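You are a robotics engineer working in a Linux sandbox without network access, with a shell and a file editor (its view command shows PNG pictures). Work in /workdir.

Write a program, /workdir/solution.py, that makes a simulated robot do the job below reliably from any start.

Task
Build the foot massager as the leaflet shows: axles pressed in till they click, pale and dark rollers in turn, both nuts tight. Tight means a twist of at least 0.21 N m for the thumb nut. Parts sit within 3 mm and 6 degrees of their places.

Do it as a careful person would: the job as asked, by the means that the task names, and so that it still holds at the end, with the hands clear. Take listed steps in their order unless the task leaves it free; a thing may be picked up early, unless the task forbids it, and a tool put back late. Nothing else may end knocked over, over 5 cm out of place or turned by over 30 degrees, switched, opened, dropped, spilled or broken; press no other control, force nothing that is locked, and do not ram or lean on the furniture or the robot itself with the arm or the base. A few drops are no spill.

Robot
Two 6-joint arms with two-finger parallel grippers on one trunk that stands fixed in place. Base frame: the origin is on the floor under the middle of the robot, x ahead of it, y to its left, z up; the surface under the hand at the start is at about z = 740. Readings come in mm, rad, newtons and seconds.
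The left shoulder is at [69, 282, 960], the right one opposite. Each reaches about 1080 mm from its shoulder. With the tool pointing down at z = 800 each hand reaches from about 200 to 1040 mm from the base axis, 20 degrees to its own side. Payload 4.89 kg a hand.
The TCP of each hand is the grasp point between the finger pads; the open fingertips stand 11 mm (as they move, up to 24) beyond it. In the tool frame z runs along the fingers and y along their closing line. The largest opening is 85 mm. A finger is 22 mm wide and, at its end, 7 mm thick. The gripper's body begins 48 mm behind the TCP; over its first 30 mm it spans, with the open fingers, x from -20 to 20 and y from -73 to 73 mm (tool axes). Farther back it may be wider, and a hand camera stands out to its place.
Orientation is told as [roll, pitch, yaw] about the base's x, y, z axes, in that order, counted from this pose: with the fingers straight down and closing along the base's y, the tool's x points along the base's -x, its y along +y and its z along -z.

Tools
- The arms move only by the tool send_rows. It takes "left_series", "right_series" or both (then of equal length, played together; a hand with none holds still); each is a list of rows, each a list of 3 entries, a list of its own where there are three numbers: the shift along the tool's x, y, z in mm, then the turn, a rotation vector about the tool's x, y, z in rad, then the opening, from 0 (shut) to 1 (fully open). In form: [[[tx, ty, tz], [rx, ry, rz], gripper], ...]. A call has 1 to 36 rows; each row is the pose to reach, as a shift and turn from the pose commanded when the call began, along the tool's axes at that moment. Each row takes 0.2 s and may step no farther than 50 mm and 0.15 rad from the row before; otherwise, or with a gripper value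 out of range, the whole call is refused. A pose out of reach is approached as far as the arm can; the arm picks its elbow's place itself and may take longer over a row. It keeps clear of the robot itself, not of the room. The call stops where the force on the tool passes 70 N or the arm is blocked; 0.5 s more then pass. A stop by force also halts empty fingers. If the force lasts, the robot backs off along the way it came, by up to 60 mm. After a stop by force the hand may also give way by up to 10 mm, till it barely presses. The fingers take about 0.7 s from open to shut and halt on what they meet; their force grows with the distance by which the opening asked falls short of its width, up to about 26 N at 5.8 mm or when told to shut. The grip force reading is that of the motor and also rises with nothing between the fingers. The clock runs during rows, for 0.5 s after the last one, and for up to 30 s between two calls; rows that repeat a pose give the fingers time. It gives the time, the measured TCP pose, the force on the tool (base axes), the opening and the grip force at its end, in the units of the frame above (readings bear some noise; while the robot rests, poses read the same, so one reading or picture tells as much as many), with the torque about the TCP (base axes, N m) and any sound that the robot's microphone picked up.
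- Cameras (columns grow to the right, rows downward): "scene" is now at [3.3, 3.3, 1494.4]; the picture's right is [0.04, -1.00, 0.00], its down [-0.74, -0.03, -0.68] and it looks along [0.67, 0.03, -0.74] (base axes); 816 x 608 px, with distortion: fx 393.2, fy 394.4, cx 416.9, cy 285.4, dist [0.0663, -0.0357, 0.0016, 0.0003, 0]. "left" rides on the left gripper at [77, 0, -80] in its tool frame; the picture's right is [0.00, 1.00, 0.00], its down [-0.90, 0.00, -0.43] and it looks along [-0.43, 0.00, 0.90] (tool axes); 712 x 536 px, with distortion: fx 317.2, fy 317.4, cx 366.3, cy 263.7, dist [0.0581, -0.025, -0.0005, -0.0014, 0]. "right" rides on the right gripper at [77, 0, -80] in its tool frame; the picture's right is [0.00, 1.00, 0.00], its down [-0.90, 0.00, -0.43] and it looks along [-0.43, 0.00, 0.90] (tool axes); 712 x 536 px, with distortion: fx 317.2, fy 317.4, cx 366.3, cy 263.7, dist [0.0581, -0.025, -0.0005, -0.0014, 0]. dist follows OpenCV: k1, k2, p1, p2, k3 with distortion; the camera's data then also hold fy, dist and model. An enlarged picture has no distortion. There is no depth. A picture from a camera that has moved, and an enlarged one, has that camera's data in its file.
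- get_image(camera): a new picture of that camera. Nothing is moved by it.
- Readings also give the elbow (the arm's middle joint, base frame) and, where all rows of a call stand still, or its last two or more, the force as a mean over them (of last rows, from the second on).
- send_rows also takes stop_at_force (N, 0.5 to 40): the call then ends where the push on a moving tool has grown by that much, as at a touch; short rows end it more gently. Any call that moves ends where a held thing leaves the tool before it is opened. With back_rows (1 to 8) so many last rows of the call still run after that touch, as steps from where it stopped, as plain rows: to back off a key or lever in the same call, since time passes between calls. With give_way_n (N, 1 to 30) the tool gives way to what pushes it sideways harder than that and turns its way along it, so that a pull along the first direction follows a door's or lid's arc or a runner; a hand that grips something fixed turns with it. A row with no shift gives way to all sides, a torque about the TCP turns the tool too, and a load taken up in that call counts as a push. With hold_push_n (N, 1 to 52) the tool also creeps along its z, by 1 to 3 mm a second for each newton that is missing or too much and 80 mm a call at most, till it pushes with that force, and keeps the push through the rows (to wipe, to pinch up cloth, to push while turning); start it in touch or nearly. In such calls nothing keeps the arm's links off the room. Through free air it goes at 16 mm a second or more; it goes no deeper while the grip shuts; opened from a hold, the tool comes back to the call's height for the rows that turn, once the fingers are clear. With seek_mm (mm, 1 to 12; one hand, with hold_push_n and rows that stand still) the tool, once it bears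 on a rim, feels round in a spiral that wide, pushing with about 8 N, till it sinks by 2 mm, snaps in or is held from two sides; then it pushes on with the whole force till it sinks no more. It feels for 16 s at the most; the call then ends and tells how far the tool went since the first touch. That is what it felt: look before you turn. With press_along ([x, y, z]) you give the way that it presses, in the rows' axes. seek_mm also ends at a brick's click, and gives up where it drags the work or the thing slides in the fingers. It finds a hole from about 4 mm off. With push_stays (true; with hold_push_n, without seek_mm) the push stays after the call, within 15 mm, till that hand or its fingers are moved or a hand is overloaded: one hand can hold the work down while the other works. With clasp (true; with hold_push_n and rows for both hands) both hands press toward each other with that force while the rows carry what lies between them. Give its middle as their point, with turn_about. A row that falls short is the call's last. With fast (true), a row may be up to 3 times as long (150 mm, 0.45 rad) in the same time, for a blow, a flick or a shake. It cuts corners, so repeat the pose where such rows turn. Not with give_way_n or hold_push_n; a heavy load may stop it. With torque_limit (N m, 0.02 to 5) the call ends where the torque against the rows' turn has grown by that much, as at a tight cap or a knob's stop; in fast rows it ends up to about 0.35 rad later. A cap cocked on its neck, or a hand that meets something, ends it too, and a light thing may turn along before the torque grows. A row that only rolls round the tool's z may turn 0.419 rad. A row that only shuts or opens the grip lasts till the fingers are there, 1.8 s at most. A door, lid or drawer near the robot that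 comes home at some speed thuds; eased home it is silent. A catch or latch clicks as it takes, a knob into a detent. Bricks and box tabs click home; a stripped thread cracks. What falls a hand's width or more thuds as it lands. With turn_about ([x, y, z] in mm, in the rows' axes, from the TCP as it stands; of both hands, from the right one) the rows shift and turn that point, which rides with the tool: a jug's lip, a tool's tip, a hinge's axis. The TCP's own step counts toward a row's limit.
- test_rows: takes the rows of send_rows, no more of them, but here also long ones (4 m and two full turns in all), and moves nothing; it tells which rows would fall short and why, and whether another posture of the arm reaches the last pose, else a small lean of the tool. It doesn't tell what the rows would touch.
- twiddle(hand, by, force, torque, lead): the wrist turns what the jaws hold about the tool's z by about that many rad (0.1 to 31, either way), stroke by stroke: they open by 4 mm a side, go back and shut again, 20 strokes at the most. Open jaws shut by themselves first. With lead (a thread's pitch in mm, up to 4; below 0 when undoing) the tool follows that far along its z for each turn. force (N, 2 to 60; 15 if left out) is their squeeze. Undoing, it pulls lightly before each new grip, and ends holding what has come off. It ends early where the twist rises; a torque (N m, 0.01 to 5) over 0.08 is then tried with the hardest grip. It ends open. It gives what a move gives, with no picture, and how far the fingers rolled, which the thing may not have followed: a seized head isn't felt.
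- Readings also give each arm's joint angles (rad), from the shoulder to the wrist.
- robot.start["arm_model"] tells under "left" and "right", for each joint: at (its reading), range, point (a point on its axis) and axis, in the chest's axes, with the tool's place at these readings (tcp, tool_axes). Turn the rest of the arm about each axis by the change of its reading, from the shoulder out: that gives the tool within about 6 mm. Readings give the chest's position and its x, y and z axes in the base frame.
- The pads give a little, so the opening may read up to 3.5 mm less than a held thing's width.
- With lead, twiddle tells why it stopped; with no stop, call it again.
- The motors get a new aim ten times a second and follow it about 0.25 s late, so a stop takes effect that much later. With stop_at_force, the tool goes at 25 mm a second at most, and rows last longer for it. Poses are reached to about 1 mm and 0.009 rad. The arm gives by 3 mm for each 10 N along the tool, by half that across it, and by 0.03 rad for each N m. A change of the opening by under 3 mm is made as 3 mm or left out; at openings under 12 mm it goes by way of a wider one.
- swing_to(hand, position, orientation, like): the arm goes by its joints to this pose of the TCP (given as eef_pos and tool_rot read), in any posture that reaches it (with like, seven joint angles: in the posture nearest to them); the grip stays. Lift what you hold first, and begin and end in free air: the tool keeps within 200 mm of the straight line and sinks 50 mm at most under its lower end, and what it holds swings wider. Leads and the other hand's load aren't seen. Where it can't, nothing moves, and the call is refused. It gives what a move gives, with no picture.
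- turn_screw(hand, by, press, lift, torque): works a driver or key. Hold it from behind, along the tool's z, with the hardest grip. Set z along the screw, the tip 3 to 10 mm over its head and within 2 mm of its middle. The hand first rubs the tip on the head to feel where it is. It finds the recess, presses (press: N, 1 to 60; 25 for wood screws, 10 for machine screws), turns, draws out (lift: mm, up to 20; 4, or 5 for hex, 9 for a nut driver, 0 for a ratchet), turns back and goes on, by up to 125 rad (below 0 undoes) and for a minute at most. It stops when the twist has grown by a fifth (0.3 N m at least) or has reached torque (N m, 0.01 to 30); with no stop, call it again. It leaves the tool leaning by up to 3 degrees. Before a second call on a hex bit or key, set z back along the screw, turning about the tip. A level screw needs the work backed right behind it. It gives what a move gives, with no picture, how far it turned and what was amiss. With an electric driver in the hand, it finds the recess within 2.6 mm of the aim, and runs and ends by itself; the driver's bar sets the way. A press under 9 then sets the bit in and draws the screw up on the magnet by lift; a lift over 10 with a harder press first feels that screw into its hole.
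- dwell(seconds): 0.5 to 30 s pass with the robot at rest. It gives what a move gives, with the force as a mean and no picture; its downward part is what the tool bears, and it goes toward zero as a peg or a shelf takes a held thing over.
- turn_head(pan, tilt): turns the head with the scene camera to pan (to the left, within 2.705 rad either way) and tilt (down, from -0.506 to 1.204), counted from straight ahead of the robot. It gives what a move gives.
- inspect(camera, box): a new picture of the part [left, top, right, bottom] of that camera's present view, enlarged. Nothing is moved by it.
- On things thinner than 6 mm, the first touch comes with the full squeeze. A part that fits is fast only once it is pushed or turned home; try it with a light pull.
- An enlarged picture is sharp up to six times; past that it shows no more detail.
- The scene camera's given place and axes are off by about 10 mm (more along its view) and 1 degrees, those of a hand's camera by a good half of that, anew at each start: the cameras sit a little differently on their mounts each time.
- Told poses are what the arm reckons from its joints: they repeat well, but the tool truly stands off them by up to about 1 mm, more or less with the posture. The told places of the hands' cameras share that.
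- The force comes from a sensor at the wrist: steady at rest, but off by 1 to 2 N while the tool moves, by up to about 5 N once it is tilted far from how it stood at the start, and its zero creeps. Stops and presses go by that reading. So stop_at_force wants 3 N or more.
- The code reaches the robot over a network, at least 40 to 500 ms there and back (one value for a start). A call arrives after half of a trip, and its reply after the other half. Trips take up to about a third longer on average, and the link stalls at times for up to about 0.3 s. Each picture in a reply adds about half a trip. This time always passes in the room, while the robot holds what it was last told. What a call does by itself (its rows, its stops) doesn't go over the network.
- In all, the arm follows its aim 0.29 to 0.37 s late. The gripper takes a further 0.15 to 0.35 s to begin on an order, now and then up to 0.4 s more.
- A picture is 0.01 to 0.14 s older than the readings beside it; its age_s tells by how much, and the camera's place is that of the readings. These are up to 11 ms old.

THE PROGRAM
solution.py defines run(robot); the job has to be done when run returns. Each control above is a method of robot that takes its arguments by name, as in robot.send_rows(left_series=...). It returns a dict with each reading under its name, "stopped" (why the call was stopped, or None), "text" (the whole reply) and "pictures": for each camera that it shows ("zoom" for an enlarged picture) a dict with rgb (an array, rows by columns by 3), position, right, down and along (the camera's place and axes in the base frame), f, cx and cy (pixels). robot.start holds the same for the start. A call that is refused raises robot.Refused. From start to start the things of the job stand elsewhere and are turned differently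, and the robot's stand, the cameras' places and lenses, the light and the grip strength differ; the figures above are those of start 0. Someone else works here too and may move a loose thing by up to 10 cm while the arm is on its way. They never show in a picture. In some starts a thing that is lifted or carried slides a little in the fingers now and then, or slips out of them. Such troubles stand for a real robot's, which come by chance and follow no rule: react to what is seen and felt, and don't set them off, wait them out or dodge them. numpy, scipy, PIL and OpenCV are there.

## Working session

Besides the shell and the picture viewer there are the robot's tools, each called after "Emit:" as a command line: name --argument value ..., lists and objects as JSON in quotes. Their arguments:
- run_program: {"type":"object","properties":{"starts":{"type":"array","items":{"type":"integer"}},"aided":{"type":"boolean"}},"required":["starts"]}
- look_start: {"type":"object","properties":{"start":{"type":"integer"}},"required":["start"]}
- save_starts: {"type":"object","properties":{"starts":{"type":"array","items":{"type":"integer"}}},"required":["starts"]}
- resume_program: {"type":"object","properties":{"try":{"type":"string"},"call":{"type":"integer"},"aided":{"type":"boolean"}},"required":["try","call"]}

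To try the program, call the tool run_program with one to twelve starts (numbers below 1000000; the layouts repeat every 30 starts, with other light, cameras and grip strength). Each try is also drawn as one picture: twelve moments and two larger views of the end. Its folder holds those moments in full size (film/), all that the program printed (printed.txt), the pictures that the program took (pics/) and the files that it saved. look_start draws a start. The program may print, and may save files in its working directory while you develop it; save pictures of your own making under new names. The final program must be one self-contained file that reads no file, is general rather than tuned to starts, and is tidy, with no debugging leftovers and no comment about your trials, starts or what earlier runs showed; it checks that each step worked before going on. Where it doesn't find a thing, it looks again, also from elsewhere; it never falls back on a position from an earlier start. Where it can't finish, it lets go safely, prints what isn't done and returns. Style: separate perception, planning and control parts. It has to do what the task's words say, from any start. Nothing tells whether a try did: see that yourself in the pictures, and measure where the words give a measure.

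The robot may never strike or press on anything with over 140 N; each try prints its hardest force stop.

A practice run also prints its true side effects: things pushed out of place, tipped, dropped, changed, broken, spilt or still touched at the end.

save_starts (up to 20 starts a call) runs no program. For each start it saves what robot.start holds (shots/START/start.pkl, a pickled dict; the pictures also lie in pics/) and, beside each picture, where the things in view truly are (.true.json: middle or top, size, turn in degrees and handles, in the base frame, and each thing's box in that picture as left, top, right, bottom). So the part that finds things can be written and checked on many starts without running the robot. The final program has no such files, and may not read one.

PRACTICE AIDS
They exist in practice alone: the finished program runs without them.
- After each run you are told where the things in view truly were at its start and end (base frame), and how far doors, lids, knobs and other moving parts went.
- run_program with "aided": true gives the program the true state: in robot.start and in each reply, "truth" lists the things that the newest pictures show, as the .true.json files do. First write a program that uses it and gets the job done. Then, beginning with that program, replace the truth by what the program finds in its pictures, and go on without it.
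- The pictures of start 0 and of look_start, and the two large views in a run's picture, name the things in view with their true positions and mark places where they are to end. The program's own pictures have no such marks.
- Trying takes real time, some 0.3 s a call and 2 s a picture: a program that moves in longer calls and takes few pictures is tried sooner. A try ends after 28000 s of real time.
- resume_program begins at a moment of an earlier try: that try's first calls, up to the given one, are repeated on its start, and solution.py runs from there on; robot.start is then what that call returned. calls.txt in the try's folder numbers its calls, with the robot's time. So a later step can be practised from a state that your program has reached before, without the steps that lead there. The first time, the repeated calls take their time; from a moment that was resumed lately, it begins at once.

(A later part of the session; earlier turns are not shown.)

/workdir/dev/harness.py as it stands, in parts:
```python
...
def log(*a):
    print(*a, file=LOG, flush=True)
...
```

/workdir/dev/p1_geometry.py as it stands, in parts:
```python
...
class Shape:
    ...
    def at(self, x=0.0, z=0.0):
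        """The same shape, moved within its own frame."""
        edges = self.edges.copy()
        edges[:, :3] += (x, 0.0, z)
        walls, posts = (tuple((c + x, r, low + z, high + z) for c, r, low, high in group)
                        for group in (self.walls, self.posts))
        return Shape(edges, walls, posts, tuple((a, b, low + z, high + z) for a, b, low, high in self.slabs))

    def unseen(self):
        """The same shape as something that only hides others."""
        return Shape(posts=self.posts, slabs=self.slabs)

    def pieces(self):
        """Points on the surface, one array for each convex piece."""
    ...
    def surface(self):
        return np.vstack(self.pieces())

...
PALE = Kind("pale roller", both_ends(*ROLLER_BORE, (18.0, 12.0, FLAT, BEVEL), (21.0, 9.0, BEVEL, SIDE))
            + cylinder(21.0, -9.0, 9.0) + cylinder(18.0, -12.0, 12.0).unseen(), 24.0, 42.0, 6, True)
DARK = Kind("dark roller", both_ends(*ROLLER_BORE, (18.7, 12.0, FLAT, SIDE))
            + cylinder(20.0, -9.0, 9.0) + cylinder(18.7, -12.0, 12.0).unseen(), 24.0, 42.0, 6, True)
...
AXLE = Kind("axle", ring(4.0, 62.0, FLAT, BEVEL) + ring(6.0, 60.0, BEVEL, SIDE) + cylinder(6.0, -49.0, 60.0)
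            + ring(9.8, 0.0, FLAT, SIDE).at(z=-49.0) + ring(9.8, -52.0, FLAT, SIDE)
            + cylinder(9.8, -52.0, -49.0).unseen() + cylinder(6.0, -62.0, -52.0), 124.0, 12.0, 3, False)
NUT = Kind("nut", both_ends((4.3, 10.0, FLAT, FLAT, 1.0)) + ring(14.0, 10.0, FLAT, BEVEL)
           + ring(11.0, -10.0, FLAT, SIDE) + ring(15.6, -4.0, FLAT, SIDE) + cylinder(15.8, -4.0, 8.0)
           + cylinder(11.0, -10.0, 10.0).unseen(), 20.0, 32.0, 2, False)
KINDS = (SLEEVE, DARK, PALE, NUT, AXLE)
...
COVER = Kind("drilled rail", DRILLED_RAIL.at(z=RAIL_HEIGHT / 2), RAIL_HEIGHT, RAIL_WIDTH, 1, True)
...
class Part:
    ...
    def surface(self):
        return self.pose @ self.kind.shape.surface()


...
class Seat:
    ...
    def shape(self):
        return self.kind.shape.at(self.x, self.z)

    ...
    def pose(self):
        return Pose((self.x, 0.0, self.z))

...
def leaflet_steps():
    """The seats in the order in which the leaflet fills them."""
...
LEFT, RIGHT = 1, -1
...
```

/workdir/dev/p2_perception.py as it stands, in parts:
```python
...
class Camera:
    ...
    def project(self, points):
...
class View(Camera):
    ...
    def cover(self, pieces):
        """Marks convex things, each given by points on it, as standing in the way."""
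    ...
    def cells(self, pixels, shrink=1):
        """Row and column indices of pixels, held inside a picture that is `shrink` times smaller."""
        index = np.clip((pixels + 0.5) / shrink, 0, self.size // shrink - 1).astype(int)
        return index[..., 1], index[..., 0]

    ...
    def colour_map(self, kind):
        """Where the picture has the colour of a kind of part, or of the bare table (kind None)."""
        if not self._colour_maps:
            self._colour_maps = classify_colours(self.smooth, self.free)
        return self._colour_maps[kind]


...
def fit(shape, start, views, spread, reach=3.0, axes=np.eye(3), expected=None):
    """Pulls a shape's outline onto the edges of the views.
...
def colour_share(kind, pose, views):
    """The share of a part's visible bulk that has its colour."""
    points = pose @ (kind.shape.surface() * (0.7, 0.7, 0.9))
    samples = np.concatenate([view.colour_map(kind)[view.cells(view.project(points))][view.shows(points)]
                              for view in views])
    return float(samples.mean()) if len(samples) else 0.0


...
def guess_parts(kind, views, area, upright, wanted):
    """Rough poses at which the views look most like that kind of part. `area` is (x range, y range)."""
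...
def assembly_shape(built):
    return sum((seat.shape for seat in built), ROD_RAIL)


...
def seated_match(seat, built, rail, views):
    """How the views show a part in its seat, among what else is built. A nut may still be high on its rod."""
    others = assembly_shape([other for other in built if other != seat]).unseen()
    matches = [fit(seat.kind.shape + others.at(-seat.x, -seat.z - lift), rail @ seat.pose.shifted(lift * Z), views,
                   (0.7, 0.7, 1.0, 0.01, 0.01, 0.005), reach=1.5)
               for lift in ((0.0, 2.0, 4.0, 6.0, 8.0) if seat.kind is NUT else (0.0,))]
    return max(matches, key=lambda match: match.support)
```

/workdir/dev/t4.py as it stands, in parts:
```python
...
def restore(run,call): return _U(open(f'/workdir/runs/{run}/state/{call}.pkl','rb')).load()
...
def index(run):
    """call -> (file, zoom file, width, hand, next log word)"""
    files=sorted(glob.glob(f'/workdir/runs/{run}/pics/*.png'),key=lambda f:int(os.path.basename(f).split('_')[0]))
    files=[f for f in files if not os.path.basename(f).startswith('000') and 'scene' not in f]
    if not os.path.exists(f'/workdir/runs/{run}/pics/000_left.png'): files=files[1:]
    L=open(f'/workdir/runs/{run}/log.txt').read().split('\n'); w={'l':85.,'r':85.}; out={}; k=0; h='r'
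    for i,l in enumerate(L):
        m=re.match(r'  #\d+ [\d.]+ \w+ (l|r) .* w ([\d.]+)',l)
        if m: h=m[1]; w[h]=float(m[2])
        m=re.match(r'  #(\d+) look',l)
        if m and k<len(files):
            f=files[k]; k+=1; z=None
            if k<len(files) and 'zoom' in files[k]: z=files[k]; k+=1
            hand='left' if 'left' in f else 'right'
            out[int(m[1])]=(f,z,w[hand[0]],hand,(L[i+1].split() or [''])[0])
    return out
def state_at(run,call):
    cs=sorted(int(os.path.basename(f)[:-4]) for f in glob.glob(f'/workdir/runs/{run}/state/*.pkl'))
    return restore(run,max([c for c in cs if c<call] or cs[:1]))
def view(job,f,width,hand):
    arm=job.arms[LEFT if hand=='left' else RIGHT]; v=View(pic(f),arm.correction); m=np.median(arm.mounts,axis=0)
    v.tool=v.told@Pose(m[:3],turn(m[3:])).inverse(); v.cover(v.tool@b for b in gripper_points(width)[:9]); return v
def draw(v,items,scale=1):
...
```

```bash
cd /workdir; grep -h "END rss" runs/016*/log.txt; awk '/== left sleeve/,0' runs/016_start1/log.txt | grep -v track_level | cut -c1-240 | head -42
```

```text
== END rss 355 cpu 206.14373272
== END rss 355 cpu 123.427143356
== END rss 356 cpu 168.761390057
== END rss 422 cpu 1553.27732507
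== left sleeve (call 356, t 713.2)
  #358 715.6 send r n3  [669.5, 25.5, 948.2] [-0.004, -0.004, 1.524] F [0.3, -0.4, -0.1] M 0.01 w 26.2 0.1  
  #359 718.5 send r n11  [700.7, -136.2, 947.8] [0.002, -0.003, 0.178] F [0.2, -0.4, 0.2] M 0.01 w 32.3 0.1  
  #360 721.5 send r n12 {'stop_at_force': 6.0} [700.7, -135.9, 893.5] [0.002, -0.004, 0.18] F [0.3, -0.2, 0.8] M 0.01 w 32.3 0.1  
  #361 look d[-0.71  0.39 -0.27] r[ 1.27 -4.37  1.81]
    confirm_part 0.4s sleeve [ 701.49 -135.79  799.44] t0 d[ 0.34  0.26 -0.57] r[0. 0. 0.]
  #362 723.1 send r n2  [701.2, -135.8, 878.1] [0.002, -0.004, 0.18] F [0.5, -0.6, 0.7] M 0.02 w 32.3 0.0  
  #363 725.2 send r n7 {'stop_at_force': 6.0} [701.4, -135.8, 847.8] [0.002, -0.004, 0.18] F [0.8, -0.6, 0.5] M 0.01 w 32.3 0.1  
  #364 726.6 send r n1  [701.8, -135.7, 848.0] [0.002, -0.004, 0.18] F [0.6, -0.4, 0.6] M 0.02 w 17.6 33.8  
    plan_placements 0.0s 
!! SETBACK the hand can't get at the place of the left sleeve
== recover left sleeve (call 364, t 726.6)
  #366 731.2 send r n11  [630.9, -373.1, 887.2] [0.002, 0.002, -0.347] F [0.3, -0.2, -0.3] M 0.0 w 17.6 33.8  
  #367 733.7 send r n9 {'stop_at_force': 6.0} [631.2, -372.8, 851.5] [0.002, 0.002, -0.345] F [0.1, -1.0, 0.0] M 0.01 w 17.6 33.5  
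  #368 735.7 send r n7 {'stop_at_force': 4.0} [630.8, -372.9, 839.9] [0.002, 0.002, -0.345] F [0.4, -0.6, 1.1] M 0.03 w 17.6 33.7 stopped in row 7 (right hand): TOUCH 
  #369 737.0 send r n1  [630.8, -372.9, 839.9] [0.002, 0.002, -0.345] F [0.6, -0.7, 0.6] M 0.03 w 26.2 0.0  
  #370 738.0 send r n2  [630.7, -373.0, 884.9] [0.002, 0.002, -0.345] F [0.3, -0.4, -0.1] M 0.0 w 26.2 0.1  
  #371 739.8 send r n5  [631.2, -373.8, 1020.4] [0.002, 0.002, -0.345] F [0.5, -0.6, -0.1] M 0.01 w 26.2 0.0  
  #372 742.5 send r n10  [631.2, -3.6, 1021.2] [-0.002, 0.005, -0.003] F [0.5, -1.1, 0.2] M 0.01 w 85.1 0.0  
  #373 look d[ 0.33 -0.24  1.27] r[-1.43  4.2  -3.61]
  #374 745.3 send r n10  [750.7, -173.4, 1030.3] [0.0, 0.005, -0.003] F [0.3, -0.2, 0.1] M 0.01 w 85.1 0.0  
  #375 look d[-0.3  -0.1   0.34] r[-0.36  4.65 -3.7 ]
  #376 747.8 send r n8  [721.5, -323.3, 1029.3] [0.0, -0.005, 0.899] F [0.6, -0.1, 0.0] M 0.02 w 85.1 0.1  
  #377 749.6 send r n6 {'stop_at_force': 6.0} [721.2, -323.0, 1008.9] [0.002, -0.004, 0.899] F [0.5, 0.1, 0.5] M 0.02 w 85.1 0.1  
  #378 look d[ 0.36  0.1  -0.97] r[ 4.12 -1.85 -1.4 ]
  #379 752.1 send r n8  [601.5, -313.3, 1008.8] [0.0, 0.002, 0.002] F [1.0, -0.6, 0.0] M 0.0 w 85.1 0.1  
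  #380 look d[ 0.48  0.11 -0.51] r[-0.3   2.4   2.21]
    track_assembly 0.9s d[-0.24 -0.16  0.17] r[ 0.15 -0.03  1.72] at [674.38 133.21 758.05]
    seated_match 0.0s left sleeve s0.34 v1.00 c0.07 d[0.42 0.   0.36]
    find_rail 1.2s s0.99 v0.96 [527.22 126.66 758.1 ]
    find_parts 1.7s sleeve up=True want 1: [([630.0, -373.0, 792.0], 0)]
    find_parts 8.4s nut up=False want 2: [([772.0, -220.0, 750.0], 0), ([697.0, -266.0, 759.0], 0)]
== left sleeve (call 380, t 752.1)
  #382 766.9 send r n3  [630.1, -373.4, 1009.3] [0.004, 0.005, -0.023] F [-0.1, -0.7, 0.2] M 0.0 w 31.7 0.1  
  #383 772.8 send r n26 {'stop_at_force': 6.0} [630.8, -373.2, 886.1] [0.004, 0.005, -0.023] F [0.5, -0.6, 0.6] M 0.01 w 31.7 0.1  
  #384 look d[ 0.47 -0.19  0.2 ] r[ 3.23  4.53 -0.47]
    confirm_part 0.3s sleeve [ 630.34 -372.58  791.57] t0 d[-0.05  0.17 -0.52] r[0. 0. 0.]
  #385 774.3 send r n2  [630.1, -372.9, 870.1] [0.004, 0.005, -0.023] F [0.3, -0.7, 0.4] M 0.01 w 31.7 0.1  
  #386 776.3 send r n7 {'stop_at_force': 6.0} [629.9, -372.9, 840.1] [0.004, 0.005, -0.023] F [0.6, -0.4, 0.7] M 0.01 w 31.7 0.0  
  #387 777.6 send r n1  [629.8, -372.9, 840.2] [0.005, -0.004, -0.023] F [0.4, -0.6, 0.5] M -0.01 w 17.9 34.1  
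    plan_placements 0.0s 
!! SETBACK the hand can't get at the place of the left sleeve
```

```bash
cd /workdir; grep -v track_level runs/016_start4/log.txt | grep -B7 -A5 "SETBACK" | cut -c1-250 | head -100
```

```text
  #182 397.7 send l n2  [694.3, -68.6, 908.3] [0.004, 0.002, -1.044] F [1.0, -2.4, 0.0] M -0.01 w 41.7 29.7  
  #183 402.2 send l n18 {'stop_at_force': 7.0} [694.5, -68.8, 826.5] [0.002, 0.002, -1.044] F [-0.1, -0.4, -0.2] M -0.01 w 41.7 29.7  
  #184 403.7 send l n1  [694.5, -68.8, 826.5] [0.002, 0.002, -1.044] F [0.1, -0.9, 0.5] M 0.0 w 50.7 0.0  
  #185 405.2 send l n3  [694.8, -68.9, 871.5] [0.004, 0.002, -1.044] F [0.3, -0.5, -1.2] M -0.01 w 50.7 0.1  
  #186 look d[-0.25 -0.27 -0.11] r[ 2.91 -0.31 -0.99]
    track_assembly 0.6s d[-0.03 -0.34 -0.51] r[-0.53 -0.01 -1.4 ] at [695.14 -68.37 757.06]
    seated_match 0.0s middle pale roller of layer 2 s0.60 v1.00 c0.12 d[-0.22 -0.02  0.38]
!! SETBACK the middle pale roller of layer 2 doesn't show in its place
== recover middle pale roller of layer 2 (call 186, t 405.2)
  #187 407.5 send l n1  [694.7, -68.9, 871.3] [0.002, 0.002, -1.044] F [0.4, -1.1, -1.1] M -0.02 w 59.7 0.2  
  #188 408.8 send l n2  [694.4, -68.6, 915.7] [0.004, 0.002, -1.044] F [0.8, -1.7, 0.0] M -0.02 w 59.7 0.1  
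  #189 410.6 send l n4  [694.7, -68.4, 1019.8] [0.002, 0.002, -1.044] F [0.4, -1.5, -0.3] M -0.02 w 59.7 0.1  
  #190 413.3 send l n9  [657.9, 68.6, 1019.7] [0.003, 0.003, 0.003] F [0.0, -2.3, -0.6] M -0.01 w 85.2 0.0  
--
  #415 973.2 send l n1  [636.0, 31.7, 882.8] [-0.003, -0.3, -1.033] F [0.3, -0.3, 0.9] M 0.01 w 61.5 0.1  
  #416 974.5 send l n2  [629.6, 43.0, 925.6] [-0.003, -0.302, -1.033] F [1.2, -2.0, 0.3] M 0.02 w 61.5 0.1  
  #417 976.2 send r n1  [750.3, -160.8, 906.8] [0.012, -0.009, 0.707] F [0.6, 1.1, -0.4] M -0.01 w 55.2 0.0  
  #418 977.5 send r n2  [750.6, -161.1, 951.7] [0.012, -0.009, 0.707] F [0.7, 1.5, -0.9] M -0.01 w 55.2 0.1  
  #419 979.3 send l n4  [629.2, 43.3, 1049.9] [-0.003, -0.3, -1.033] F [0.9, -1.4, 0.0] M 0.0 w 61.5 0.0  
  #420 982.6 send l n12  [449.2, 418.1, 1049.1] [-0.003, 0.003, -0.002] F [1.3, -1.5, 0.3] M 0.0 w 85.2 0.0  
  #421 987.3 send r n19  [706.1, -81.2, 1019.4] [0.005, 0.012, -1.266] F [0.7, 1.3, -0.7] M -0.01 w 55.2 0.1  
!! SETBACK the right hand was held up: out of reach
== recover right nut (call 421, t 987.3)
  #422 990.5 send r n11  [658.4, -191.4, 1018.7] [0.003, 0.004, -0.001] F [0.6, 1.5, -0.5] M -0.01 w 85.2 0.1  
  #423 look d[ 1.09 -0.3  -0.49] r[ 1.55  3.41 -3.14]
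  #424 993.8 send r n10  [777.8, -360.7, 1029.3] [0.003, 0.005, -0.003] F [0.3, 1.8, 0.1] M -0.01 w 85.2 0.0  
  #425 look d[ 0.4   0.39 -0.88] r[ 1.7   3.33 -3.5 ]
--
  #483 1306.5 send r n1  [755.5, -169.1, 882.0] [0.0, -0.304, 2.103] F [1.3, 2.1, 0.7] M 0.08 w 61.5 0.0  
  #484 1308.0 send r n3  [761.7, -180.6, 925.1] [0.0, -0.304, 2.103] F [0.6, 2.1, -0.1] M 0.04 w 61.5 0.0  
  #485 1309.5 send l n1  [641.5, 24.6, 909.8] [-0.009, 0.005, 0.182] F [0.7, -1.3, 0.6] M 0.02 w 56.1 0.1  
  #486 1310.8 send l n2  [641.3, 24.9, 954.7] [-0.009, 0.003, 0.182] F [0.6, -1.7, 0.0] M 0.0 w 56.1 0.1  
  #487 1312.6 send r n4  [762.7, -181.2, 1049.7] [0.0, -0.304, 2.103] F [0.6, 1.7, -0.1] M 0.03 w 61.5 0.1  
  #488 1317.5 send r n20  [452.5, -543.9, 1048.5] [0.002, 0.002, 0.002] F [1.0, 1.6, -0.4] M 0.0 w 85.2 0.1  
  #489 1320.7 send l n11  [610.2, 51.6, 1017.9] [-0.007, 0.01, 1.092] F [1.0, -1.5, 0.7] M 0.0 w 56.1 0.1  
!! SETBACK the left hand was held up: out of reach
== recover left nut (call 489, t 1320.7)
  #490 1323.7 send l n10  [651.4, 66.9, 1019.8] [0.002, 0.004, 0.143] F [0.3, -1.5, -0.5] M 0.01 w 56.1 0.1  
  #491 1324.9 send l n2  [657.5, 68.3, 1019.8] [0.002, 0.004, 0.003] F [0.3, -1.2, 0.6] M 0.02 w 85.2 0.1  
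  #492 look d[-0.09 -0.26 -0.13] r[0.58 2.75 3.91]
  #493 1328.2 send l n10  [777.6, 238.8, 1029.6] [0.002, 0.004, 0.003] F [0.1, -1.7, -0.1] M 0.01 w 85.2 0.0  
--
  #512 1430.9 send l n1  [641.5, 24.5, 906.9] [-0.003, 0.005, -2.96] F [0.7, -1.0, -0.5] M 0.01 w 54.9 0.1  
  #513 1432.2 send l n2  [641.1, 24.7, 951.8] [-0.003, 0.005, -2.96] F [0.4, -1.4, -0.2] M 0.0 w 54.9 0.1  
  #514 1433.7 send r n1  [755.1, -168.8, 882.2] [-0.002, -0.304, 2.105] F [0.7, 1.6, 0.8] M 0.04 w 61.5 0.1  
  #515 1435.2 send r n3  [762.0, -180.7, 924.8] [-0.002, -0.304, 2.105] F [1.0, 1.5, 0.4] M 0.04 w 61.5 0.0  
  #516 1437.0 send r n4  [762.1, -180.5, 1049.8] [-0.002, -0.302, 2.105] F [0.9, 1.8, 0.2] M 0.04 w 61.5 0.0  
  #517 1441.9 send r n20  [451.2, -543.6, 1048.8] [0.005, 0.002, 0.007] F [0.9, 1.7, 0.2] M 0.0 w 85.2 0.1  
  #518 1445.0 send l n11  [672.9, -1.8, 1017.6] [0.0, 0.009, -2.051] F [0.6, -1.2, 0.0] M 0.0 w 54.9 0.0  
!! SETBACK the left hand was held up: out of reach
== recover left nut (call 518, t 1445.0)
  #519 1449.5 send l n17  [658.2, 63.6, 1020.3] [0.002, -0.002, -0.136] F [0.5, -1.1, -0.5] M 0.01 w 54.9 0.1  
  #520 1451.4 send l n2  [657.5, 68.5, 1020.2] [0.0, -0.002, 0.002] F [0.4, -1.7, 0.4] M 0.01 w 84.9 0.0  
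  #521 look d[-0.08  0.16  0.08] r[-0.28 -2.43  1.27]
  #522 1454.8 send l n10  [777.0, 238.5, 1029.4] [-0.001, 0.0, 0.002] F [0.3, -1.6, 0.4] M 0.02 w 84.9 0.0  
```

```bash
cd /workdir; awk '/== tighten right nut/,0' runs/016_start4/log.txt | grep -E "==|SETB|twid|torque_l|seated_m|#41[2-5] |#48[0-3] |#51[01] " | cut -c1-260; sed -n '410,418p;480,484p' runs/016_start4/calls.txt; cat runs/016_start4/printed.txt | head -5
```

```text
== tighten right nut (call 401, t 877.4)
    seated_match 0.1s right nut s0.88 v0.27 c1.00 d[-0.33  0.01  6.72]
  #412 look d[ 0.78 -0.39 -0.18] r[-3.19  3.36 -2.51]
    seated_match 0.1s right nut s0.98 v1.00 c0.95 d[-0.62  0.37  4.81]
  #413 918.4 send r n2  [750.8, -160.5, 934.1] [-0.003, -0.002, 2.103] F [0.6, 1.1, -0.3] M 0.01 w 45.9 0.0  
  #414 920.5 send r n6 {'stop_at_force': 6.0} [750.7, -160.7, 909.1] [0.0, -0.002, 2.103] F [0.4, 1.2, -0.3] M 0.0 w 45.9 0.1  
== recover right nut (call 414, t 920.5)
  #415 973.2 send l n1  [636.0, 31.7, 882.8] [-0.003, -0.3, -1.033] F [0.3, -0.3, 0.9] M 0.01 w 61.5 0.1  
!! SETBACK the right hand was held up: out of reach
== recover right nut (call 421, t 987.3)
    seated_match 0.1s right nut s0.98 v1.00 c0.93 d[-0.45 -0.09  3.2 ]
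== tighten right nut (call 430, t 1001.6)
    seated_match 0.1s right nut s0.87 v0.31 c1.00 d[-0.27 -0.46  3.54]
    seated_match 0.1s right nut s0.97 v1.00 c0.89 d[-0.72  0.29  3.32]
  #443 1098.5 twid r n0 {'by': 15.0, 'force': 15.0, 'torque': 0.32, 'lead': 1.25} [749.5, -161.3, 904.9] [0.011, -0.005, -0.325] F [0.5, 1.4, 0.0] M 0.0 w 47.7 0.1  {'fingers rolled': 14.992, 'strokes': 6}
  #445 1130.6 twid r n0 {'by': 15.0, 'force': 15.0, 'torque': 0.32, 'lead': 1.25} [750.4, -161.3, 905.1] [0.0, 0.007, -0.789] F [0.8, 1.7, -0.3] M 0.01 w 47.1 0.1 the twist at the wrist rose to the torque asked for {'fingers rolled': 3.787, 'strokes': 4}
  #447 1133.6 send r n15 {'torque_limit': 0.27} [750.4, -161.3, 905.1] [0.0, 0.007, -0.804] F [0.6, 1.5, -0.4] M -0.2 w 29.7 29.4 stopped in row 3 (right hand): the torque grew by the amount asked; the commanded pose is now the measured one 
    seated_match 0.0s right nut s0.95 v1.00 c0.98 d[-0.6   0.23 -0.26]
== left nut (call 452, t 1140.5)
  #468 1207.6 twid r n0 {'by': 6.0, 'force': 15.0, 'torque': 0.06, 'lead': 1.25} [641.5, 25.0, 911.9] [0.002, -0.007, -0.749] F [0.7, 1.5, -0.4] M -0.01 w 47.1 0.1  {'fingers rolled': 6.004, 'strokes': 3}
    seated_match 0.0s left nut s0.93 v1.00 c0.98 d[0.13 0.28 5.68]
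== tighten left nut (call 471, t 1210.3)
    seated_match 0.1s left nut s0.97 v0.21 c1.00 d[ 0.14 -0.12  6.82]
  #480 look d[-1.01 -1.13  2.5 ] r[-9.39  7.06 -1.83]
    seated_match 0.1s left nut s0.88 v1.00 c1.00 d[-0.3   0.72  6.7 ]
  #481 1239.2 send l n2  [642.3, 24.0, 936.5] [-0.01, -0.004, -1.045] F [0.5, -1.6, 1.0] M 0.02 w 46.5 0.1  
  #482 1241.3 send l n6 {'stop_at_force': 6.0} [642.6, 24.3, 911.5] [-0.01, -0.005, -1.045] F [0.4, -1.1, 1.4] M 0.02 w 46.5 0.1  
== recover left nut (call 482, t 1241.3)
  #483 1306.5 send r n1  [755.5, -169.1, 882.0] [0.0, -0.304, 2.103] F [1.3, 2.1, 0.7] M 0.08 w 61.5 0.0  
!! SETBACK the left hand was held up: out of reach
== recover left nut (call 489, t 1320.7)
    seated_match 0.1s left nut s0.97 v1.00 c0.99 d[0.42 0.32 0.5 ]
== tighten left nut (call 499, t 1336.0)
    seated_match 0.0s left nut s0.82 v0.29 c1.00 d[-0.12  0.2   3.56]
    seated_match 0.1s left nut s0.88 v1.00 c0.97 d[-0.55  1.01  4.15]
  #510 1371.2 send l n2  [641.8, 23.8, 933.7] [-0.002, 0.004, -1.042] F [0.1, -1.2, 0.3] M 0.03 w 45.9 0.1  
  #511 1373.3 send l n6 {'stop_at_force': 6.0} [641.8, 23.8, 908.6] [-0.002, 0.004, -1.042] F [0.1, -1.7, 1.1] M 0.02 w 45.9 0.0  
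== recover left nut (call 511, t 1373.3)
!! SETBACK the left hand was held up: out of reach
== recover left nut (call 518, t 1445.0)
    seated_match 0.0s left nut s0.96 v1.00 c0.98 d[-0.93  1.25  3.65]
== tighten left nut (call 528, t 1462.5)
    seated_match 0.1s left nut s0.91 v0.34 c1.00 d[0.04 0.18 0.54]
    seated_match 0.1s left nut s0.83 v1.00 c0.98 d[-0.19  0.67  0.82]
  #541 1527.8 twid l n0 {'by': 15.0, 'force': 15.0, 'torque': 0.32, 'lead': 1.25} [641.5, 24.1, 905.3] [0.0, -0.002, -1.822] F [0.0, -1.3, 0.6] M 0.02 w 48.0 0.1 the twist at the wrist rose to the torque asked for {'fingers rolled': 4.765, 'strokes': 4}
  #543 1531.5 send l n15 {'torque_limit': 0.27} [641.4, 24.1, 905.4] [0.0, -0.002, -1.838] F [0.1, -1.6, 0.5] M -0.32 w 29.7 29.6 stopped in row 3 (left hand): the torque grew by the amount asked; the commanded pose is now the measured one 
    seated_match 0.1s left nut s0.90 v1.00 c0.95 d[-0.17  0.74  0.32]
== END rss 356 cpu 168.761390057
410 910.4 s send_rows
411 915.7 s send_rows
412 915.9 s get_image
413 918.4 s send_rows
414 920.5 s send_rows
415 973.2 s send_rows
416 974.5 s send_rows
417 976.2 s send_rows
418 977.5 s send_rows
480 1236.5 s get_image
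481 1239.2 s send_rows
482 1241.3 s send_rows
483 1306.5 s send_rows
484 1308.0 s send_rows
Setback: the middle pale roller of layer 2 doesn't show in its place.
Setback: the controller broke the call off; the robot may have moved.
Setback: the right hand was held up: out of reach.
Setback: the controller broke the call off; the robot may have moved.
Setback: the left hand was held up: out of reach.
```

```bash
cd /workdir; for s in 3 5; do awk '/INJECT/,0' runs/016_start$s/log.txt | grep -E "==|SETB|find_parts|confirm|heard|look" | cut -c1-220 | head -$((s==3?44:34)); echo; done
```

```text
== INJECT drop axle [688.28 212.71 850.  ]
!! SETBACK the axle is not in the hand
== recover middle axle (call 71, t 169.8)
  #74 look d[0.14 0.17 0.08] r[0.81 0.25 1.82]
  #76 look d[-0.76  0.12 -0.34] r[0.13 0.58 1.79]
  #79 look d[0.16 0.07 0.14] r[-0.31 -2.52  2.75]
  #81 look d[-0.18 -0.11  0.02] r[-2.18  1.51 -2.78]
    find_parts 1.5s dark roller up=True want 3: [([662.0, 338.0, 759.0], 0), ([643.0, 244.0, 759.0], 0), ([630.0, 404.0, 759.0], 0)]
    find_parts 0.5s pale roller up=True want 3: [([559.0, 317.0, 760.0], 0), ([566.0, 238.0, 759.0], 0), ([563.0, 419.0, 759.0], 0)]
    find_parts 0.9s axle up=True want 1: [([689.0, 213.0, 810.0], 0)]
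== middle axle (call 81, t 183.8)
  #85 look d[ 0.13 -0.26 -0.09] r[ 3.43  2.71 -0.46]
    confirm_part 0.3s axle [688.67 213.26 810.18] t0 d[-0.45  0.21 -0.5 ] r[0. 0. 0.]
  #92 look d[0.29 0.63 0.02] r[-5.71 -0.01  0.58]
  #96 219.4 send l n8 {'stop_at_force': 30.0} [672.6, 29.7, 866.1] [0.002, -0.005, -1.941] F [-3.2, 0.3, 21.5] M 0.0 w 11.7 41.1  {'heard': 'snap'}
  #99 look d[-0.13  0.34  0.06] r[-3.59 -0.52  0.79]
== left axle (call 99, t 222.3)
  #104 look d[-0.58 -0.43 -0.69] r[ 1.12 -1.47  0.66]
    confirm_part 0.2s axle [857.83   8.97 808.25] t0 None
!! SETBACK the axle is no longer where it was
== recover left axle (call 104, t 234.4)
  #109 look d[0.67 0.2  0.01] r[-1.61  1.38 -0.43]
  #111 look d[ 0.05 -0.11  0.75] r[-1.51  0.89 -0.64]
  #114 look d[0.23 0.21 0.52] r[-1.27 -0.59  4.31]
  #116 look d[-0.26 -0.73 -0.02] r[-2.95  3.57  0.63]
    find_parts 2.1s dark roller up=True want 3: [([630.0, 404.0, 759.0], 0), ([643.0, 244.0, 759.0], 0), ([662.0, 338.0, 759.0], 0)]
    find_parts 0.7s pale roller up=True want 3: [([559.0, 317.0, 760.0], 0), ([566.0, 238.0, 760.0], 0), ([563.0, 419.0, 759.0], 0)]
== left axle (call 116, t 251.9)
  #120 look d[-0.71 -0.17 -1.29] r[4.9  2.61 0.27]
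    confirm_part 0.2s axle [857.83   8.97 808.25] t0 None
!! SETBACK the axle is no longer where it was
== recover left axle (call 120, t 270.8)
  #125 look d[-0.01  0.31  0.52] r[-3.84  0.39 -4.46]
  #127 look d[0.19 0.12 0.15] r[0.55 1.59 1.52]
  #130 look d[0.17 0.12 0.31] r[-0.77 -1.42 -2.72]
  #132 look d[ 0.15 -0.11  0.26] r[-1.15  3.39  2.92]
    find_parts 2.9s dark roller up=True want 3: [([643.0, 244.0, 759.0], 0), ([662.0, 338.0, 759.0], 0), ([630.0, 404.0, 759.0], 0)]
    find_parts 0.7s pale roller up=True want 3: [([565.0, 238.0, 760.0], 0), ([559.0, 318.0, 760.0], 0), ([563.0, 419.0, 759.0], 0)]
== left axle (call 132, t 288.3)
  #136 look d[-0.51  0.25 -0.95] r[-0.08 -0.17 -3.18]
    confirm_part 0.3s axle [857.83   8.97 808.25] t0 None
!! SETBACK the axle is no longer where it was
== recover left axle (call 136, t 310.8)
  #141 look d[0.08 0.15 0.03] r[2.48 0.56 2.59]

== INJECT drop axle [703.65 412.21 850.  ]
!! SETBACK the axle is not in the hand
== recover left axle (call 96, t 198.4)
  #99 look d[-0.01 -0.53 -0.59] r[ 3.61 -2.66  1.22]
  #101 look d[ 0.28 -0.39 -0.3 ] r[ 0.64 -0.05  0.19]
  #104 look d[-0.07  0.   -0.29] r[-1.22 -0.82 -2.04]
  #106 look d[0.46 0.04 0.22] r[-0.12 -2.33 -0.39]
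    find_parts 2.4s dark roller up=True want 3: [([625.0, 431.0, 759.0], 0), ([636.0, 247.0, 759.0], 0), ([646.0, 326.0, 759.0], 0)]
    find_parts 0.7s pale roller up=True want 3: [([554.0, 259.0, 759.0], 0), ([552.0, 320.0, 759.0], 0), ([557.0, 396.0, 759.0], 0)]
    find_parts 1.3s axle up=True want 1: []
    find_parts 24.0s axle up=False want 1: []
  #110 look d[-1.22  1.2  -1.29] r[-4.61  0.53  4.08]
  #112 look d[0.12 0.65 0.85] r[-4.3   1.38  4.12]
  #115 look d[ 1.45 -0.29  1.1 ] r[-1.72 -0.67  2.7 ]
  #118 look d[-0.65 -0.42 -0.58] r[-2.74 -0.3   1.55]
    find_parts 2.0s sleeve up=True want 2: [([710.0, -230.0, 799.0], 0), ([710.0, -170.0, 799.0], 0)]
    find_parts 0.8s dark roller up=True want 3: [([630.0, -185.0, 760.0], 0), ([630.0, -265.0, 760.0], 0), ([652.0, -326.0, 760.0], 0)]
    find_parts 0.6s pale roller up=True want 3: [([552.0, -185.0, 760.0], 0), ([552.0, -345.0, 760.0], 0), ([546.0, -283.0, 760.0], 0)]
    find_parts 4.2s nut up=False want 2: [([717.0, -270.0, 758.0], 0), ([710.0, -360.0, 757.0], 0)]
    find_parts 1.2s axle up=True want 1: []
    find_parts 28.7s axle up=False want 1: []
  #120 look d[-0.65 -0.15 -1.38] r[-3.23 -0.27  1.76]
  #122 look d[-0.08  0.4   0.99] r[-2.76  0.08  2.07]
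  #125 look d[ 0.85 -0.12  0.36] r[-1.23  3.52 -2.58]
  #127 look d[0.17 0.04 0.06] r[-0.88 -1.86  4.28]
  #130 look d[-0.24 -0.24  0.43] r[-0.74 -1.72  5.42]
  #132 look d[-0.65 -0.03 -1.09] r[-1.82 -1.63  5.09]
  #134 look d[ 0.43 -0.71 -0.06] r[-0.39 -3.52  1.15]
  #136 look d[-0.27  0.65  0.02] r[-0.58  2.41  3.54]
    find_parts 4.3s sleeve up=True want 2: [([710.0, -230.0, 800.0], 0), ([710.0, -170.0, 800.0], 0)]
    find_parts 1.9s dark roller up=True want 3: [([630.0, -185.0, 760.0], 0), ([630.0, -265.0, 760.0], 0), ([652.0, -326.0, 760.0], 0)]
    find_parts 0.9s pale roller up=True want 3: [([552.0, -185.0, 760.0], 0), ([546.0, -283.0, 760.0], 0), ([552.0, -345.0, 760.0], 0)]
    find_parts 7.2s nut up=False want 2: [([717.0, -270.0, 758.0], 0), ([710.0, -360.0, 758.0], 0)]
    find_parts 2.2s axle up=True want 1: []
```

```bash
cd /workdir; grep -E "find_parts" runs/016_start3/log.txt | head -11 | cut -c1-200; cat > dev/x.py <<'EOF'
exec(open('/workdir/dev/t4.py').read())
ims=[]
I=index('016_start5')
for c in (99,101,104,106): ims.append(cv2.imread(I[c][0]))
cv2.imwrite('/workdir/v/a.png',np.vstack([np.hstack(ims[:2]),np.hstack(ims[2:])]))
EOF
python3 dev/x.py
```

```text
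    find_parts 2.3s sleeve up=True want 2: [([710.0, -230.0, 801.0], 0), ([710.0, -170.0, 801.0], 0)]
    find_parts 0.8s dark roller up=True want 6: [([630.0, -186.0, 761.0], 0), ([641.0, -290.0, 761.0], 0), ([630.0, -346.0, 761.0], 0)]
    find_parts 2.5s dark roller up=True want 3: [([643.0, 244.0, 759.0], 0), ([630.0, 404.0, 759.0], 0), ([662.0, 338.0, 759.0], 0)]
    find_parts 0.9s pale roller up=True want 6: [([522.0, -231.0, 761.0], 0), ([524.0, -157.0, 762.0], 0), ([544.0, -338.0, 761.0], 0)]
    find_parts 0.7s pale roller up=True want 3: [([566.0, 238.0, 759.0], 0), ([559.0, 317.0, 759.0], 0), ([563.0, 419.0, 759.0], 0)]
    find_parts 5.0s nut up=False want 2: [([710.0, -361.0, 759.0], 0), ([739.0, -308.0, 759.0], 0)]
    find_parts 1.8s axle up=True want 3: [([858.0, 9.0, 808.0], 0)]
    find_parts 1.7s axle up=True want 2: [([723.0, 251.0, 810.0], 0), ([710.0, 410.0, 810.0], 0)]
    find_parts 1.5s dark roller up=True want 3: [([662.0, 338.0, 759.0], 0), ([643.0, 244.0, 759.0], 0), ([630.0, 404.0, 759.0], 0)]
    find_parts 0.5s pale roller up=True want 3: [([559.0, 317.0, 760.0], 0), ([566.0, 238.0, 759.0], 0), ([563.0, 419.0, 759.0], 0)]
    find_parts 0.9s axle up=True want 1: [([689.0, 213.0, 810.0], 0)]
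```

View /workdir/v/a.png

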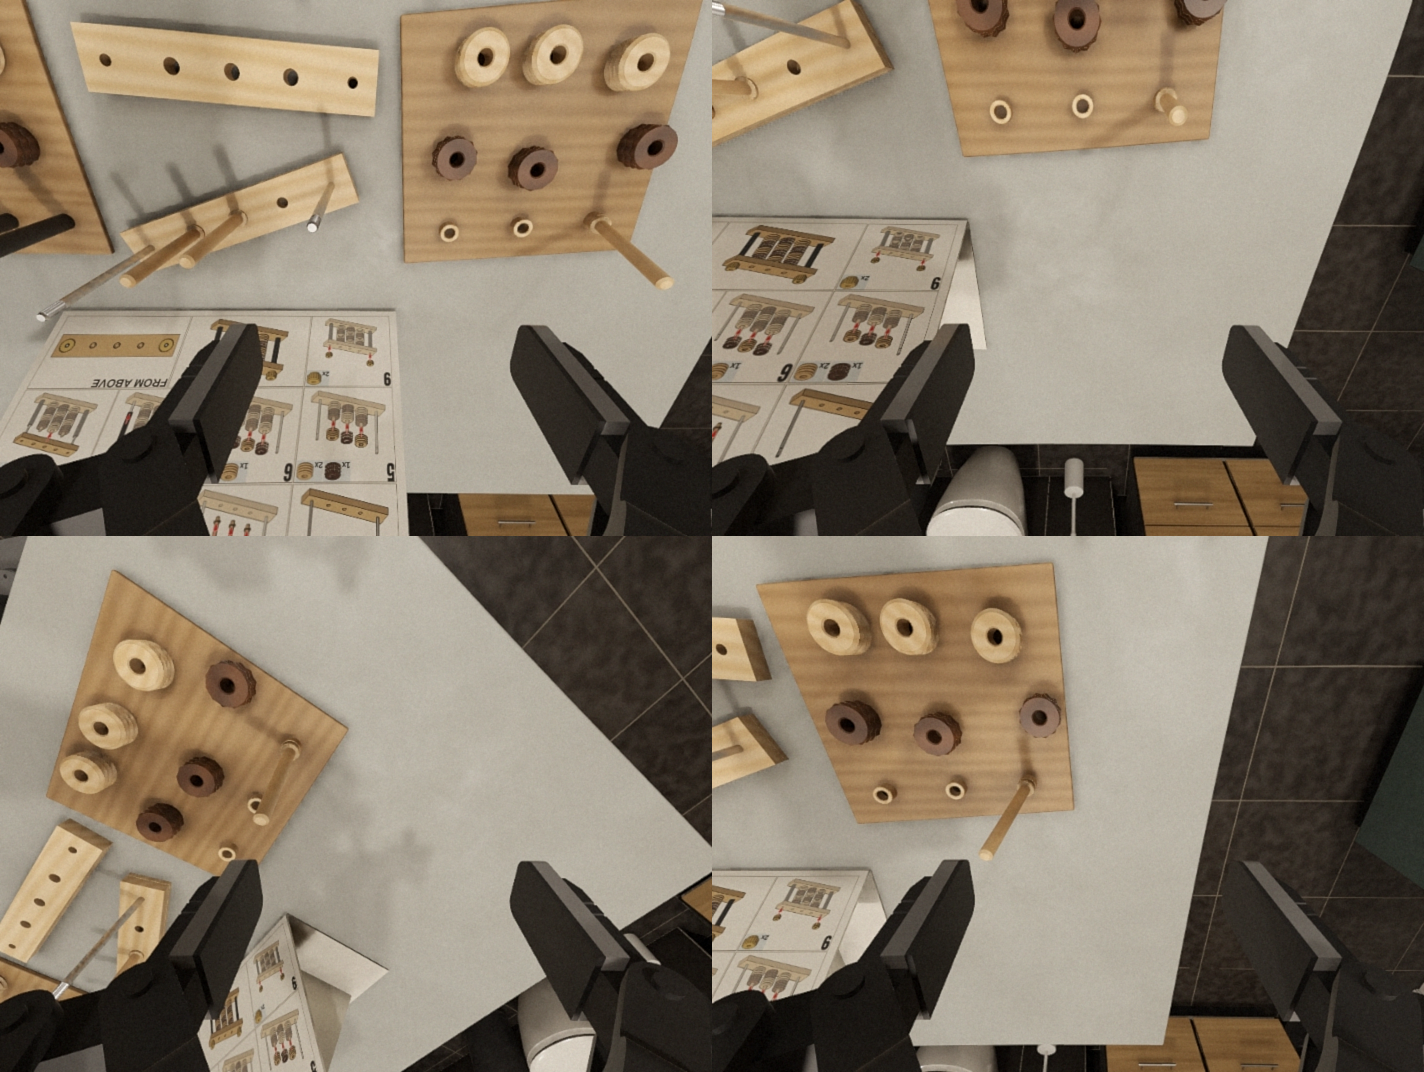

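```bash
cd /workdir; python3 -c "import cv2;print(cv2.__version__, hasattr(cv2,'createLineSegmentDetector'))"; cat > dev/x.py <<'EOF'
exec(open('/workdir/dev/t4.py').read())
def survey(run):
    I=index(run); cs=sorted(I); first=min(int(os.path.basename(f)[:-4]) for f in glob.glob(f'/workdir/runs/{run}/state/*.pkl'))
    job=restore(run,first); cs=[c for c in cs if c<=first]
    V={}
    for side,h in ((RIGHT,'right'),(LEFT,'left')):
        V[side]=[view(job,I[c][0],85,h) for c in cs if I[c][3]==h][-4:]
    return job,V
for run in ['016_start1','016_start3','016_start4','016_start5','015_start0','015_start2','015_start9']:
    job,V=survey(run); sc=job.scene; x,y=sc.middle[:2]; sc.loose=[p for p in sc.loose if p.kind is COVER]
    for v in sum(V.values(),[]): v.colour_map(None); v.cover(sc.pieces())
    print(run)
    for kind in KINDS:
        out=[]
        for side,shots in V.items():
            area=((x-260,x+440),(y-40*side,y+680*side)); tilt=.05 if kind.slender else .2
            ms=sorted([fit(kind.shape,g,shots,(5,5,5,tilt,tilt,tilt)) for g in guess_parts(kind,shots,area,kind is not NUT,kind.count)],key=lambda m:-m.support); keep=[]
            for m in ms:
                if all(np.linalg.norm(m.pose.p-k.pose.p)>14 for k in keep) and m.support>.45 and m.seen>.4: keep.append(m)
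            out+=[(m.support,colour_share(kind,m.pose,shots),m,shots) for m in keep]
        out.sort(key=lambda o:-o[0])
        print('  ',kind.name,' '.join(f'{s:.2f}/{c:.2f}' for s,c,*_ in out[:kind.count]),' | ',' '.join(f'{s:.2f}/{c:.2f}@{m.pose.p[:2].round()}' for s,c,m,_ in out[kind.count:kind.count+3]))
        for s,c,m,shots in out[:kind.count]:
            for v in sum(V.values(),[]): v.cover(m.pose@p for p in kind.shape.pieces())
EOF
python3 dev/x.py
```

```text
4.12.0 True
016_start1
   sleeve 0.89/0.93 0.86/0.87  |  0.54/1.00@[ 964. -537.] 0.52/1.00@[ 821. -519.] 0.52/1.00@[ 667. -478.]
   dark roller 0.85/0.96 0.85/0.94 0.84/0.98 0.79/0.99 0.79/0.98 0.78/0.99  |  0.46/0.35@[ 934. -489.]
   pale roller 0.79/0.92 0.78/0.88 0.77/0.74 0.77/0.87 0.76/0.79 0.75/0.89  |  
   nut 0.96/0.94 0.92/0.97  |  
   axle 0.82/1.00 0.81/1.00 0.74/1.00  |  0.46/0.59@[823. 146.] 0.46/0.60@[822. 167.] 0.45/0.37@[816. 136.]
016_start3
   sleeve 0.90/0.89 0.88/0.93  |  0.49/1.00@[ 975. -653.] 0.47/0.99@[ 953. -652.]
   dark roller 0.83/1.00 0.82/0.99 0.80/0.99 0.78/0.98 0.76/0.99 0.76/0.97  |  
   pale roller 0.76/0.86 0.76/0.83 0.73/0.90 0.71/0.77 0.68/0.85 0.68/0.91  |  
   nut 0.95/0.97 0.94/0.98  |  
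   axle 0.76/1.00 0.75/1.00 0.67/1.00  |  0.59/0.67@[860.  23.] 0.56/0.68@[855.   4.] 0.51/0.77@[838.  -8.]
016_start4
   sleeve 0.83/0.93 0.82/0.88  |  0.60/1.00@[ 977. -737.] 0.59/0.99@[ 950. -732.] 0.58/1.00@[ 967. -724.]
   dark roller 0.82/0.96 0.82/0.98 0.81/0.96 0.81/0.96 0.77/0.96 0.58/0.95  |  0.49/0.46@[849. 614.] 0.47/0.45@[1048.  547.] 0.46/0.44@[1002.  547.]
   pale roller 0.77/0.87 0.76/0.78 0.73/0.77 0.73/0.87 0.72/0.83 0.70/0.93  |  
   nut 0.93/0.94 0.87/0.98  |  
   axle 0.81/1.00 0.78/0.97 0.74/0.99  |  0.51/0.81@[844. -79.] 0.48/0.67@[858. -58.]
016_start5
   sleeve 0.85/0.87 0.77/0.93  |  0.67/0.97@[ 957. -640.] 0.54/0.97@[ 951. -631.] 0.53/1.00@[ 980. -642.]
   dark roller 0.81/0.98 0.79/0.97 0.78/0.96 0.78/0.97 0.77/0.98 0.75/0.97  |  0.45/0.53@[1058.  679.]
   pale roller 0.74/0.77 0.73/0.87 0.72/0.82 0.71/0.80 0.71/0.88 0.70/0.88  |  
   nut 0.84/0.93 0.83/0.96  |  
   axle 0.74/1.00 0.73/1.00 0.73/1.00  |  0.48/0.70@[859.  23.]
015_start0
   sleeve 0.85/0.85 0.81/0.92  |  0.60/1.00@[ 956. -652.] 0.52/1.00@[ 947. -639.] 0.49/1.00@[ 971. -643.]
   dark roller 0.85/0.99 0.85/0.99 0.83/0.99 0.82/1.00 0.81/0.99 0.79/1.00  |  
   pale roller 0.79/0.77 0.78/0.92 0.77/0.86 0.75/0.88 0.75/0.90 0.74/0.83  |  
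   nut 0.91/0.94 0.85/0.98  |  
   axle 0.84/1.00 0.82/1.00 0.80/1.00  |  0.47/0.37@[840.  73.]
015_start2
   sleeve 0.83/0.91 0.82/0.89  |  0.49/0.99@[1013. -741.] 0.48/1.00@[1110.  538.] 0.45/1.00@[1086.  536.]
   dark roller 0.84/1.00 0.83/0.99 0.81/0.99 0.81/0.96 0.79/1.00 0.77/0.97  |  
   pale roller 0.77/0.77 0.75/0.89 0.74/0.85 0.74/0.87 0.73/0.79 0.72/0.63  |  
   nut 0.87/0.98  |  
   axle 0.79/1.00 0.78/1.00 0.71/1.00  |  0.46/0.44@[930. -11.] 0.45/0.60@[913.  20.]
015_start9
   sleeve 0.79/0.90 0.78/0.94  |  0.52/1.00@[ 962. -657.] 0.48/0.10@[1019.   94.] 0.46/0.97@[ 948. -637.]
   dark roller 0.85/0.99 0.79/1.00 0.78/0.99 0.77/1.00 0.74/1.00 0.72/0.98  |  
   pale roller 0.74/0.75 0.71/0.82 0.70/0.88 0.65/0.88 0.65/0.84 0.65/0.87  |  
   nut 0.88/0.97 0.86/0.97  |  
   axle 0.76/1.00 0.73/1.00 0.72/1.00  |  
```

```bash
cd /workdir; grep -h seated_match runs/016_start[14]/log.txt | grep roller | awk '{print $4, $(NF-6),$(NF-5),$(NF-4),$(NF-3)}' | grep -oE "(pale|dark)|s0\.[0-9]+|c[01]\.[0-9]+" | paste -sd' ' | sed 's/ pale/\npale/g; s/ dark/\ndark/g' | sort | paste -sd';'; cat > dev/x.py <<'EOF'
exec(open('/workdir/dev/t4.py').read())
run='016_start4'; I=index(run); c=186
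f,z,w,h,nx=I[c]; job=state_at(run,c+1); v=view(job,f,w,h); seat=leaflet_steps()[7]; print(seat)
m=seated_match(seat,job.scene.built,job.scene.rail,[v]); print(m.support)
others = assembly_shape([o for o in job.scene.built if o != seat]).unseen()
im=draw(v,[(seat.kind.shape + others.at(-seat.x, -seat.z),m.pose)],2); u=(v.project(m.pose.p)*2).astype(int)
cm=cv2.resize(cv2.cvtColor(v.colour_map(PALE)*255,cv2.COLOR_GRAY2BGR),None,fx=2,fy=2)
crop=lambda a:a[max(0,u[1]-230):u[1]+200,u[0]-280:u[0]+280]
cv2.imwrite('/workdir/v/a.png',np.hstack([crop(im),crop(cm)]))
rgb=v.smooth; top=rgb.max(2); grey=(v.free>0)&(top>90)&(rgb.min(2)>0.72*top); g=np.median(rgb[grey],0); print(grey.mean(),g, np.percentile(v.smooth[v.cells(v.project(m.pose@(PALE.shape.surface()*(.7,.7,.9))))]/g,[25,50,75],axis=0))
EOF
python3 dev/x.py
```

```text
dark c0.80;dark s0.25 c0.00;dark s0.57 c0.77;dark s0.58 c0.80;dark s0.62 c0.71;dark s0.62 c0.83;dark s0.63 c0.77;dark s0.64 c0.73;dark s0.65 c0.79;dark s0.68 c0.76;dark s0.68 c0.78;dark s0.69 c0.78;dark s0.72 c0.82;pale s0.55 c0.42;pale s0.59 c0.31;pale s0.60 c0.12;pale s0.65 c0.61;pale s0.65 c0.74;pale s0.66 c0.86;pale s0.67 c0.66;pale s0.69 c0.46;pale s0.70 c0.59;pale s0.74 c0.46;pale s0.74 c0.79;pale s0.77 c0.52;pale s0.77 c0.62
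middle pale roller of layer 2
0.603430449962616
0.46196859802113033 [163.52 156.22 143.37] [[0.71 0.56 0.39]
 [0.83 0.67 0.51]
 [0.92 0.76 0.59]]
```

View /workdir/v/a.png

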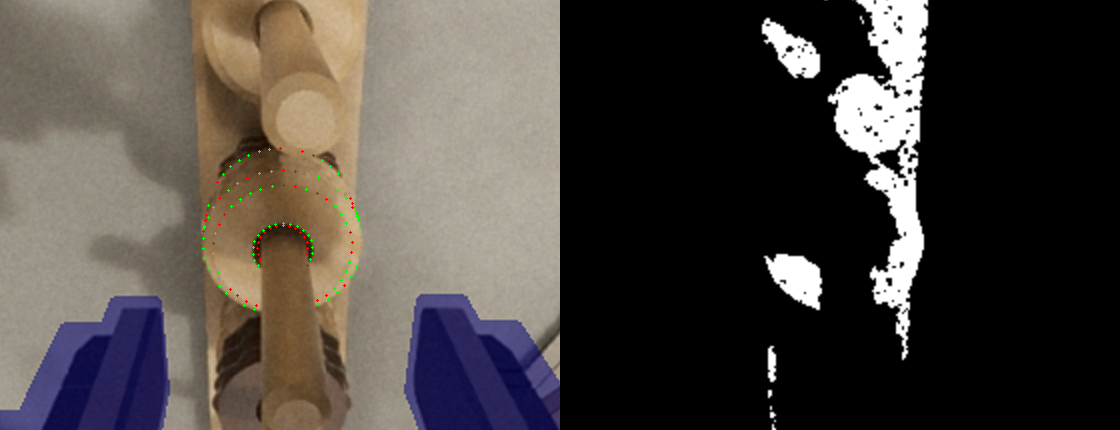

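```bash
cd /workdir; cat > dev/x.py <<'EOF'
exec(open('/workdir/dev/t4.py').read())
import collections
S=leaflet_steps(); R=collections.defaultdict(list)
for run in ['016_start1','016_start4','012_start0']:
    I=index(run); L=open(f'/workdir/runs/{run}/log.txt').read()
    cs=sorted(int(os.path.basename(f)[:-4]) for f in glob.glob(f'/workdir/runs/{run}/state/*.pkl'))
    for c in cs:
        if c not in I: continue
        job=restore(run,c); b=job.scene.built
        if not b or len(b)>16 : continue
        f,z,w,h,nx=I[c]; v=view(job,f,w,h); last=b[-1]
        tests=[(last,1)]+[(s,0) for s in S[len(b):len(b)+3] if s.kind in (PALE,DARK) and not any(t.x==s.x and t.z<s.z and t not in b and t.kind in (PALE,DARK,AXLE) for t in S)]
        for s,t in tests:
            m=seated_match(s,b,job.scene.rail,[v])
            if m.seen<.4: continue
            R[s.kind.name,t].append((m.support,colour_share(s.kind if s.kind is not PALE else AXLE,m.pose,[v]),S.index(s)))
for k in sorted(R): print(k,' '.join(f'{s:.2f}/{c:.2f}' for s,c,i in sorted(R[k],reverse=not k[1])[:14]),len(R[k]))
EOF
python3 dev/x.py
```

```text
('axle', 1) 0.74/0.96 0.75/0.96 0.77/0.96 0.79/0.97 0.83/0.98 0.89/0.98 6
('dark roller', 0) 0.53/0.00 0.50/0.00 0.45/0.00 0.44/0.00 0.42/0.00 0.41/0.00 0.39/0.00 0.39/0.01 0.39/0.01 0.39/0.00 0.38/0.12 0.38/0.10 0.37/0.00 0.36/0.00 48
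('dark roller', 1) 0.57/0.77 0.58/0.80 0.62/0.83 0.62/0.71 0.63/0.77 0.64/0.73 0.65/0.79 0.65/0.69 0.65/0.80 0.66/0.79 0.66/0.76 0.67/0.81 0.68/0.76 0.68/0.78 19
('pale roller', 0) 0.60/0.80 0.42/0.98 0.41/1.00 0.39/0.75 0.39/0.77 0.37/1.00 0.36/0.99 0.36/0.73 0.36/0.79 0.36/0.85 0.35/0.99 0.35/0.76 0.34/0.72 0.33/1.00 52
('pale roller', 1) 0.55/0.94 0.59/0.83 0.65/1.00 0.65/0.86 0.66/0.54 0.66/0.87 0.67/0.96 0.69/0.99 0.70/0.96 0.70/0.96 0.73/0.85 0.74/0.94 0.76/0.86 0.77/0.93 16
('sleeve', 1) 0.72/0.98 0.77/0.99 0.80/0.99 3
```

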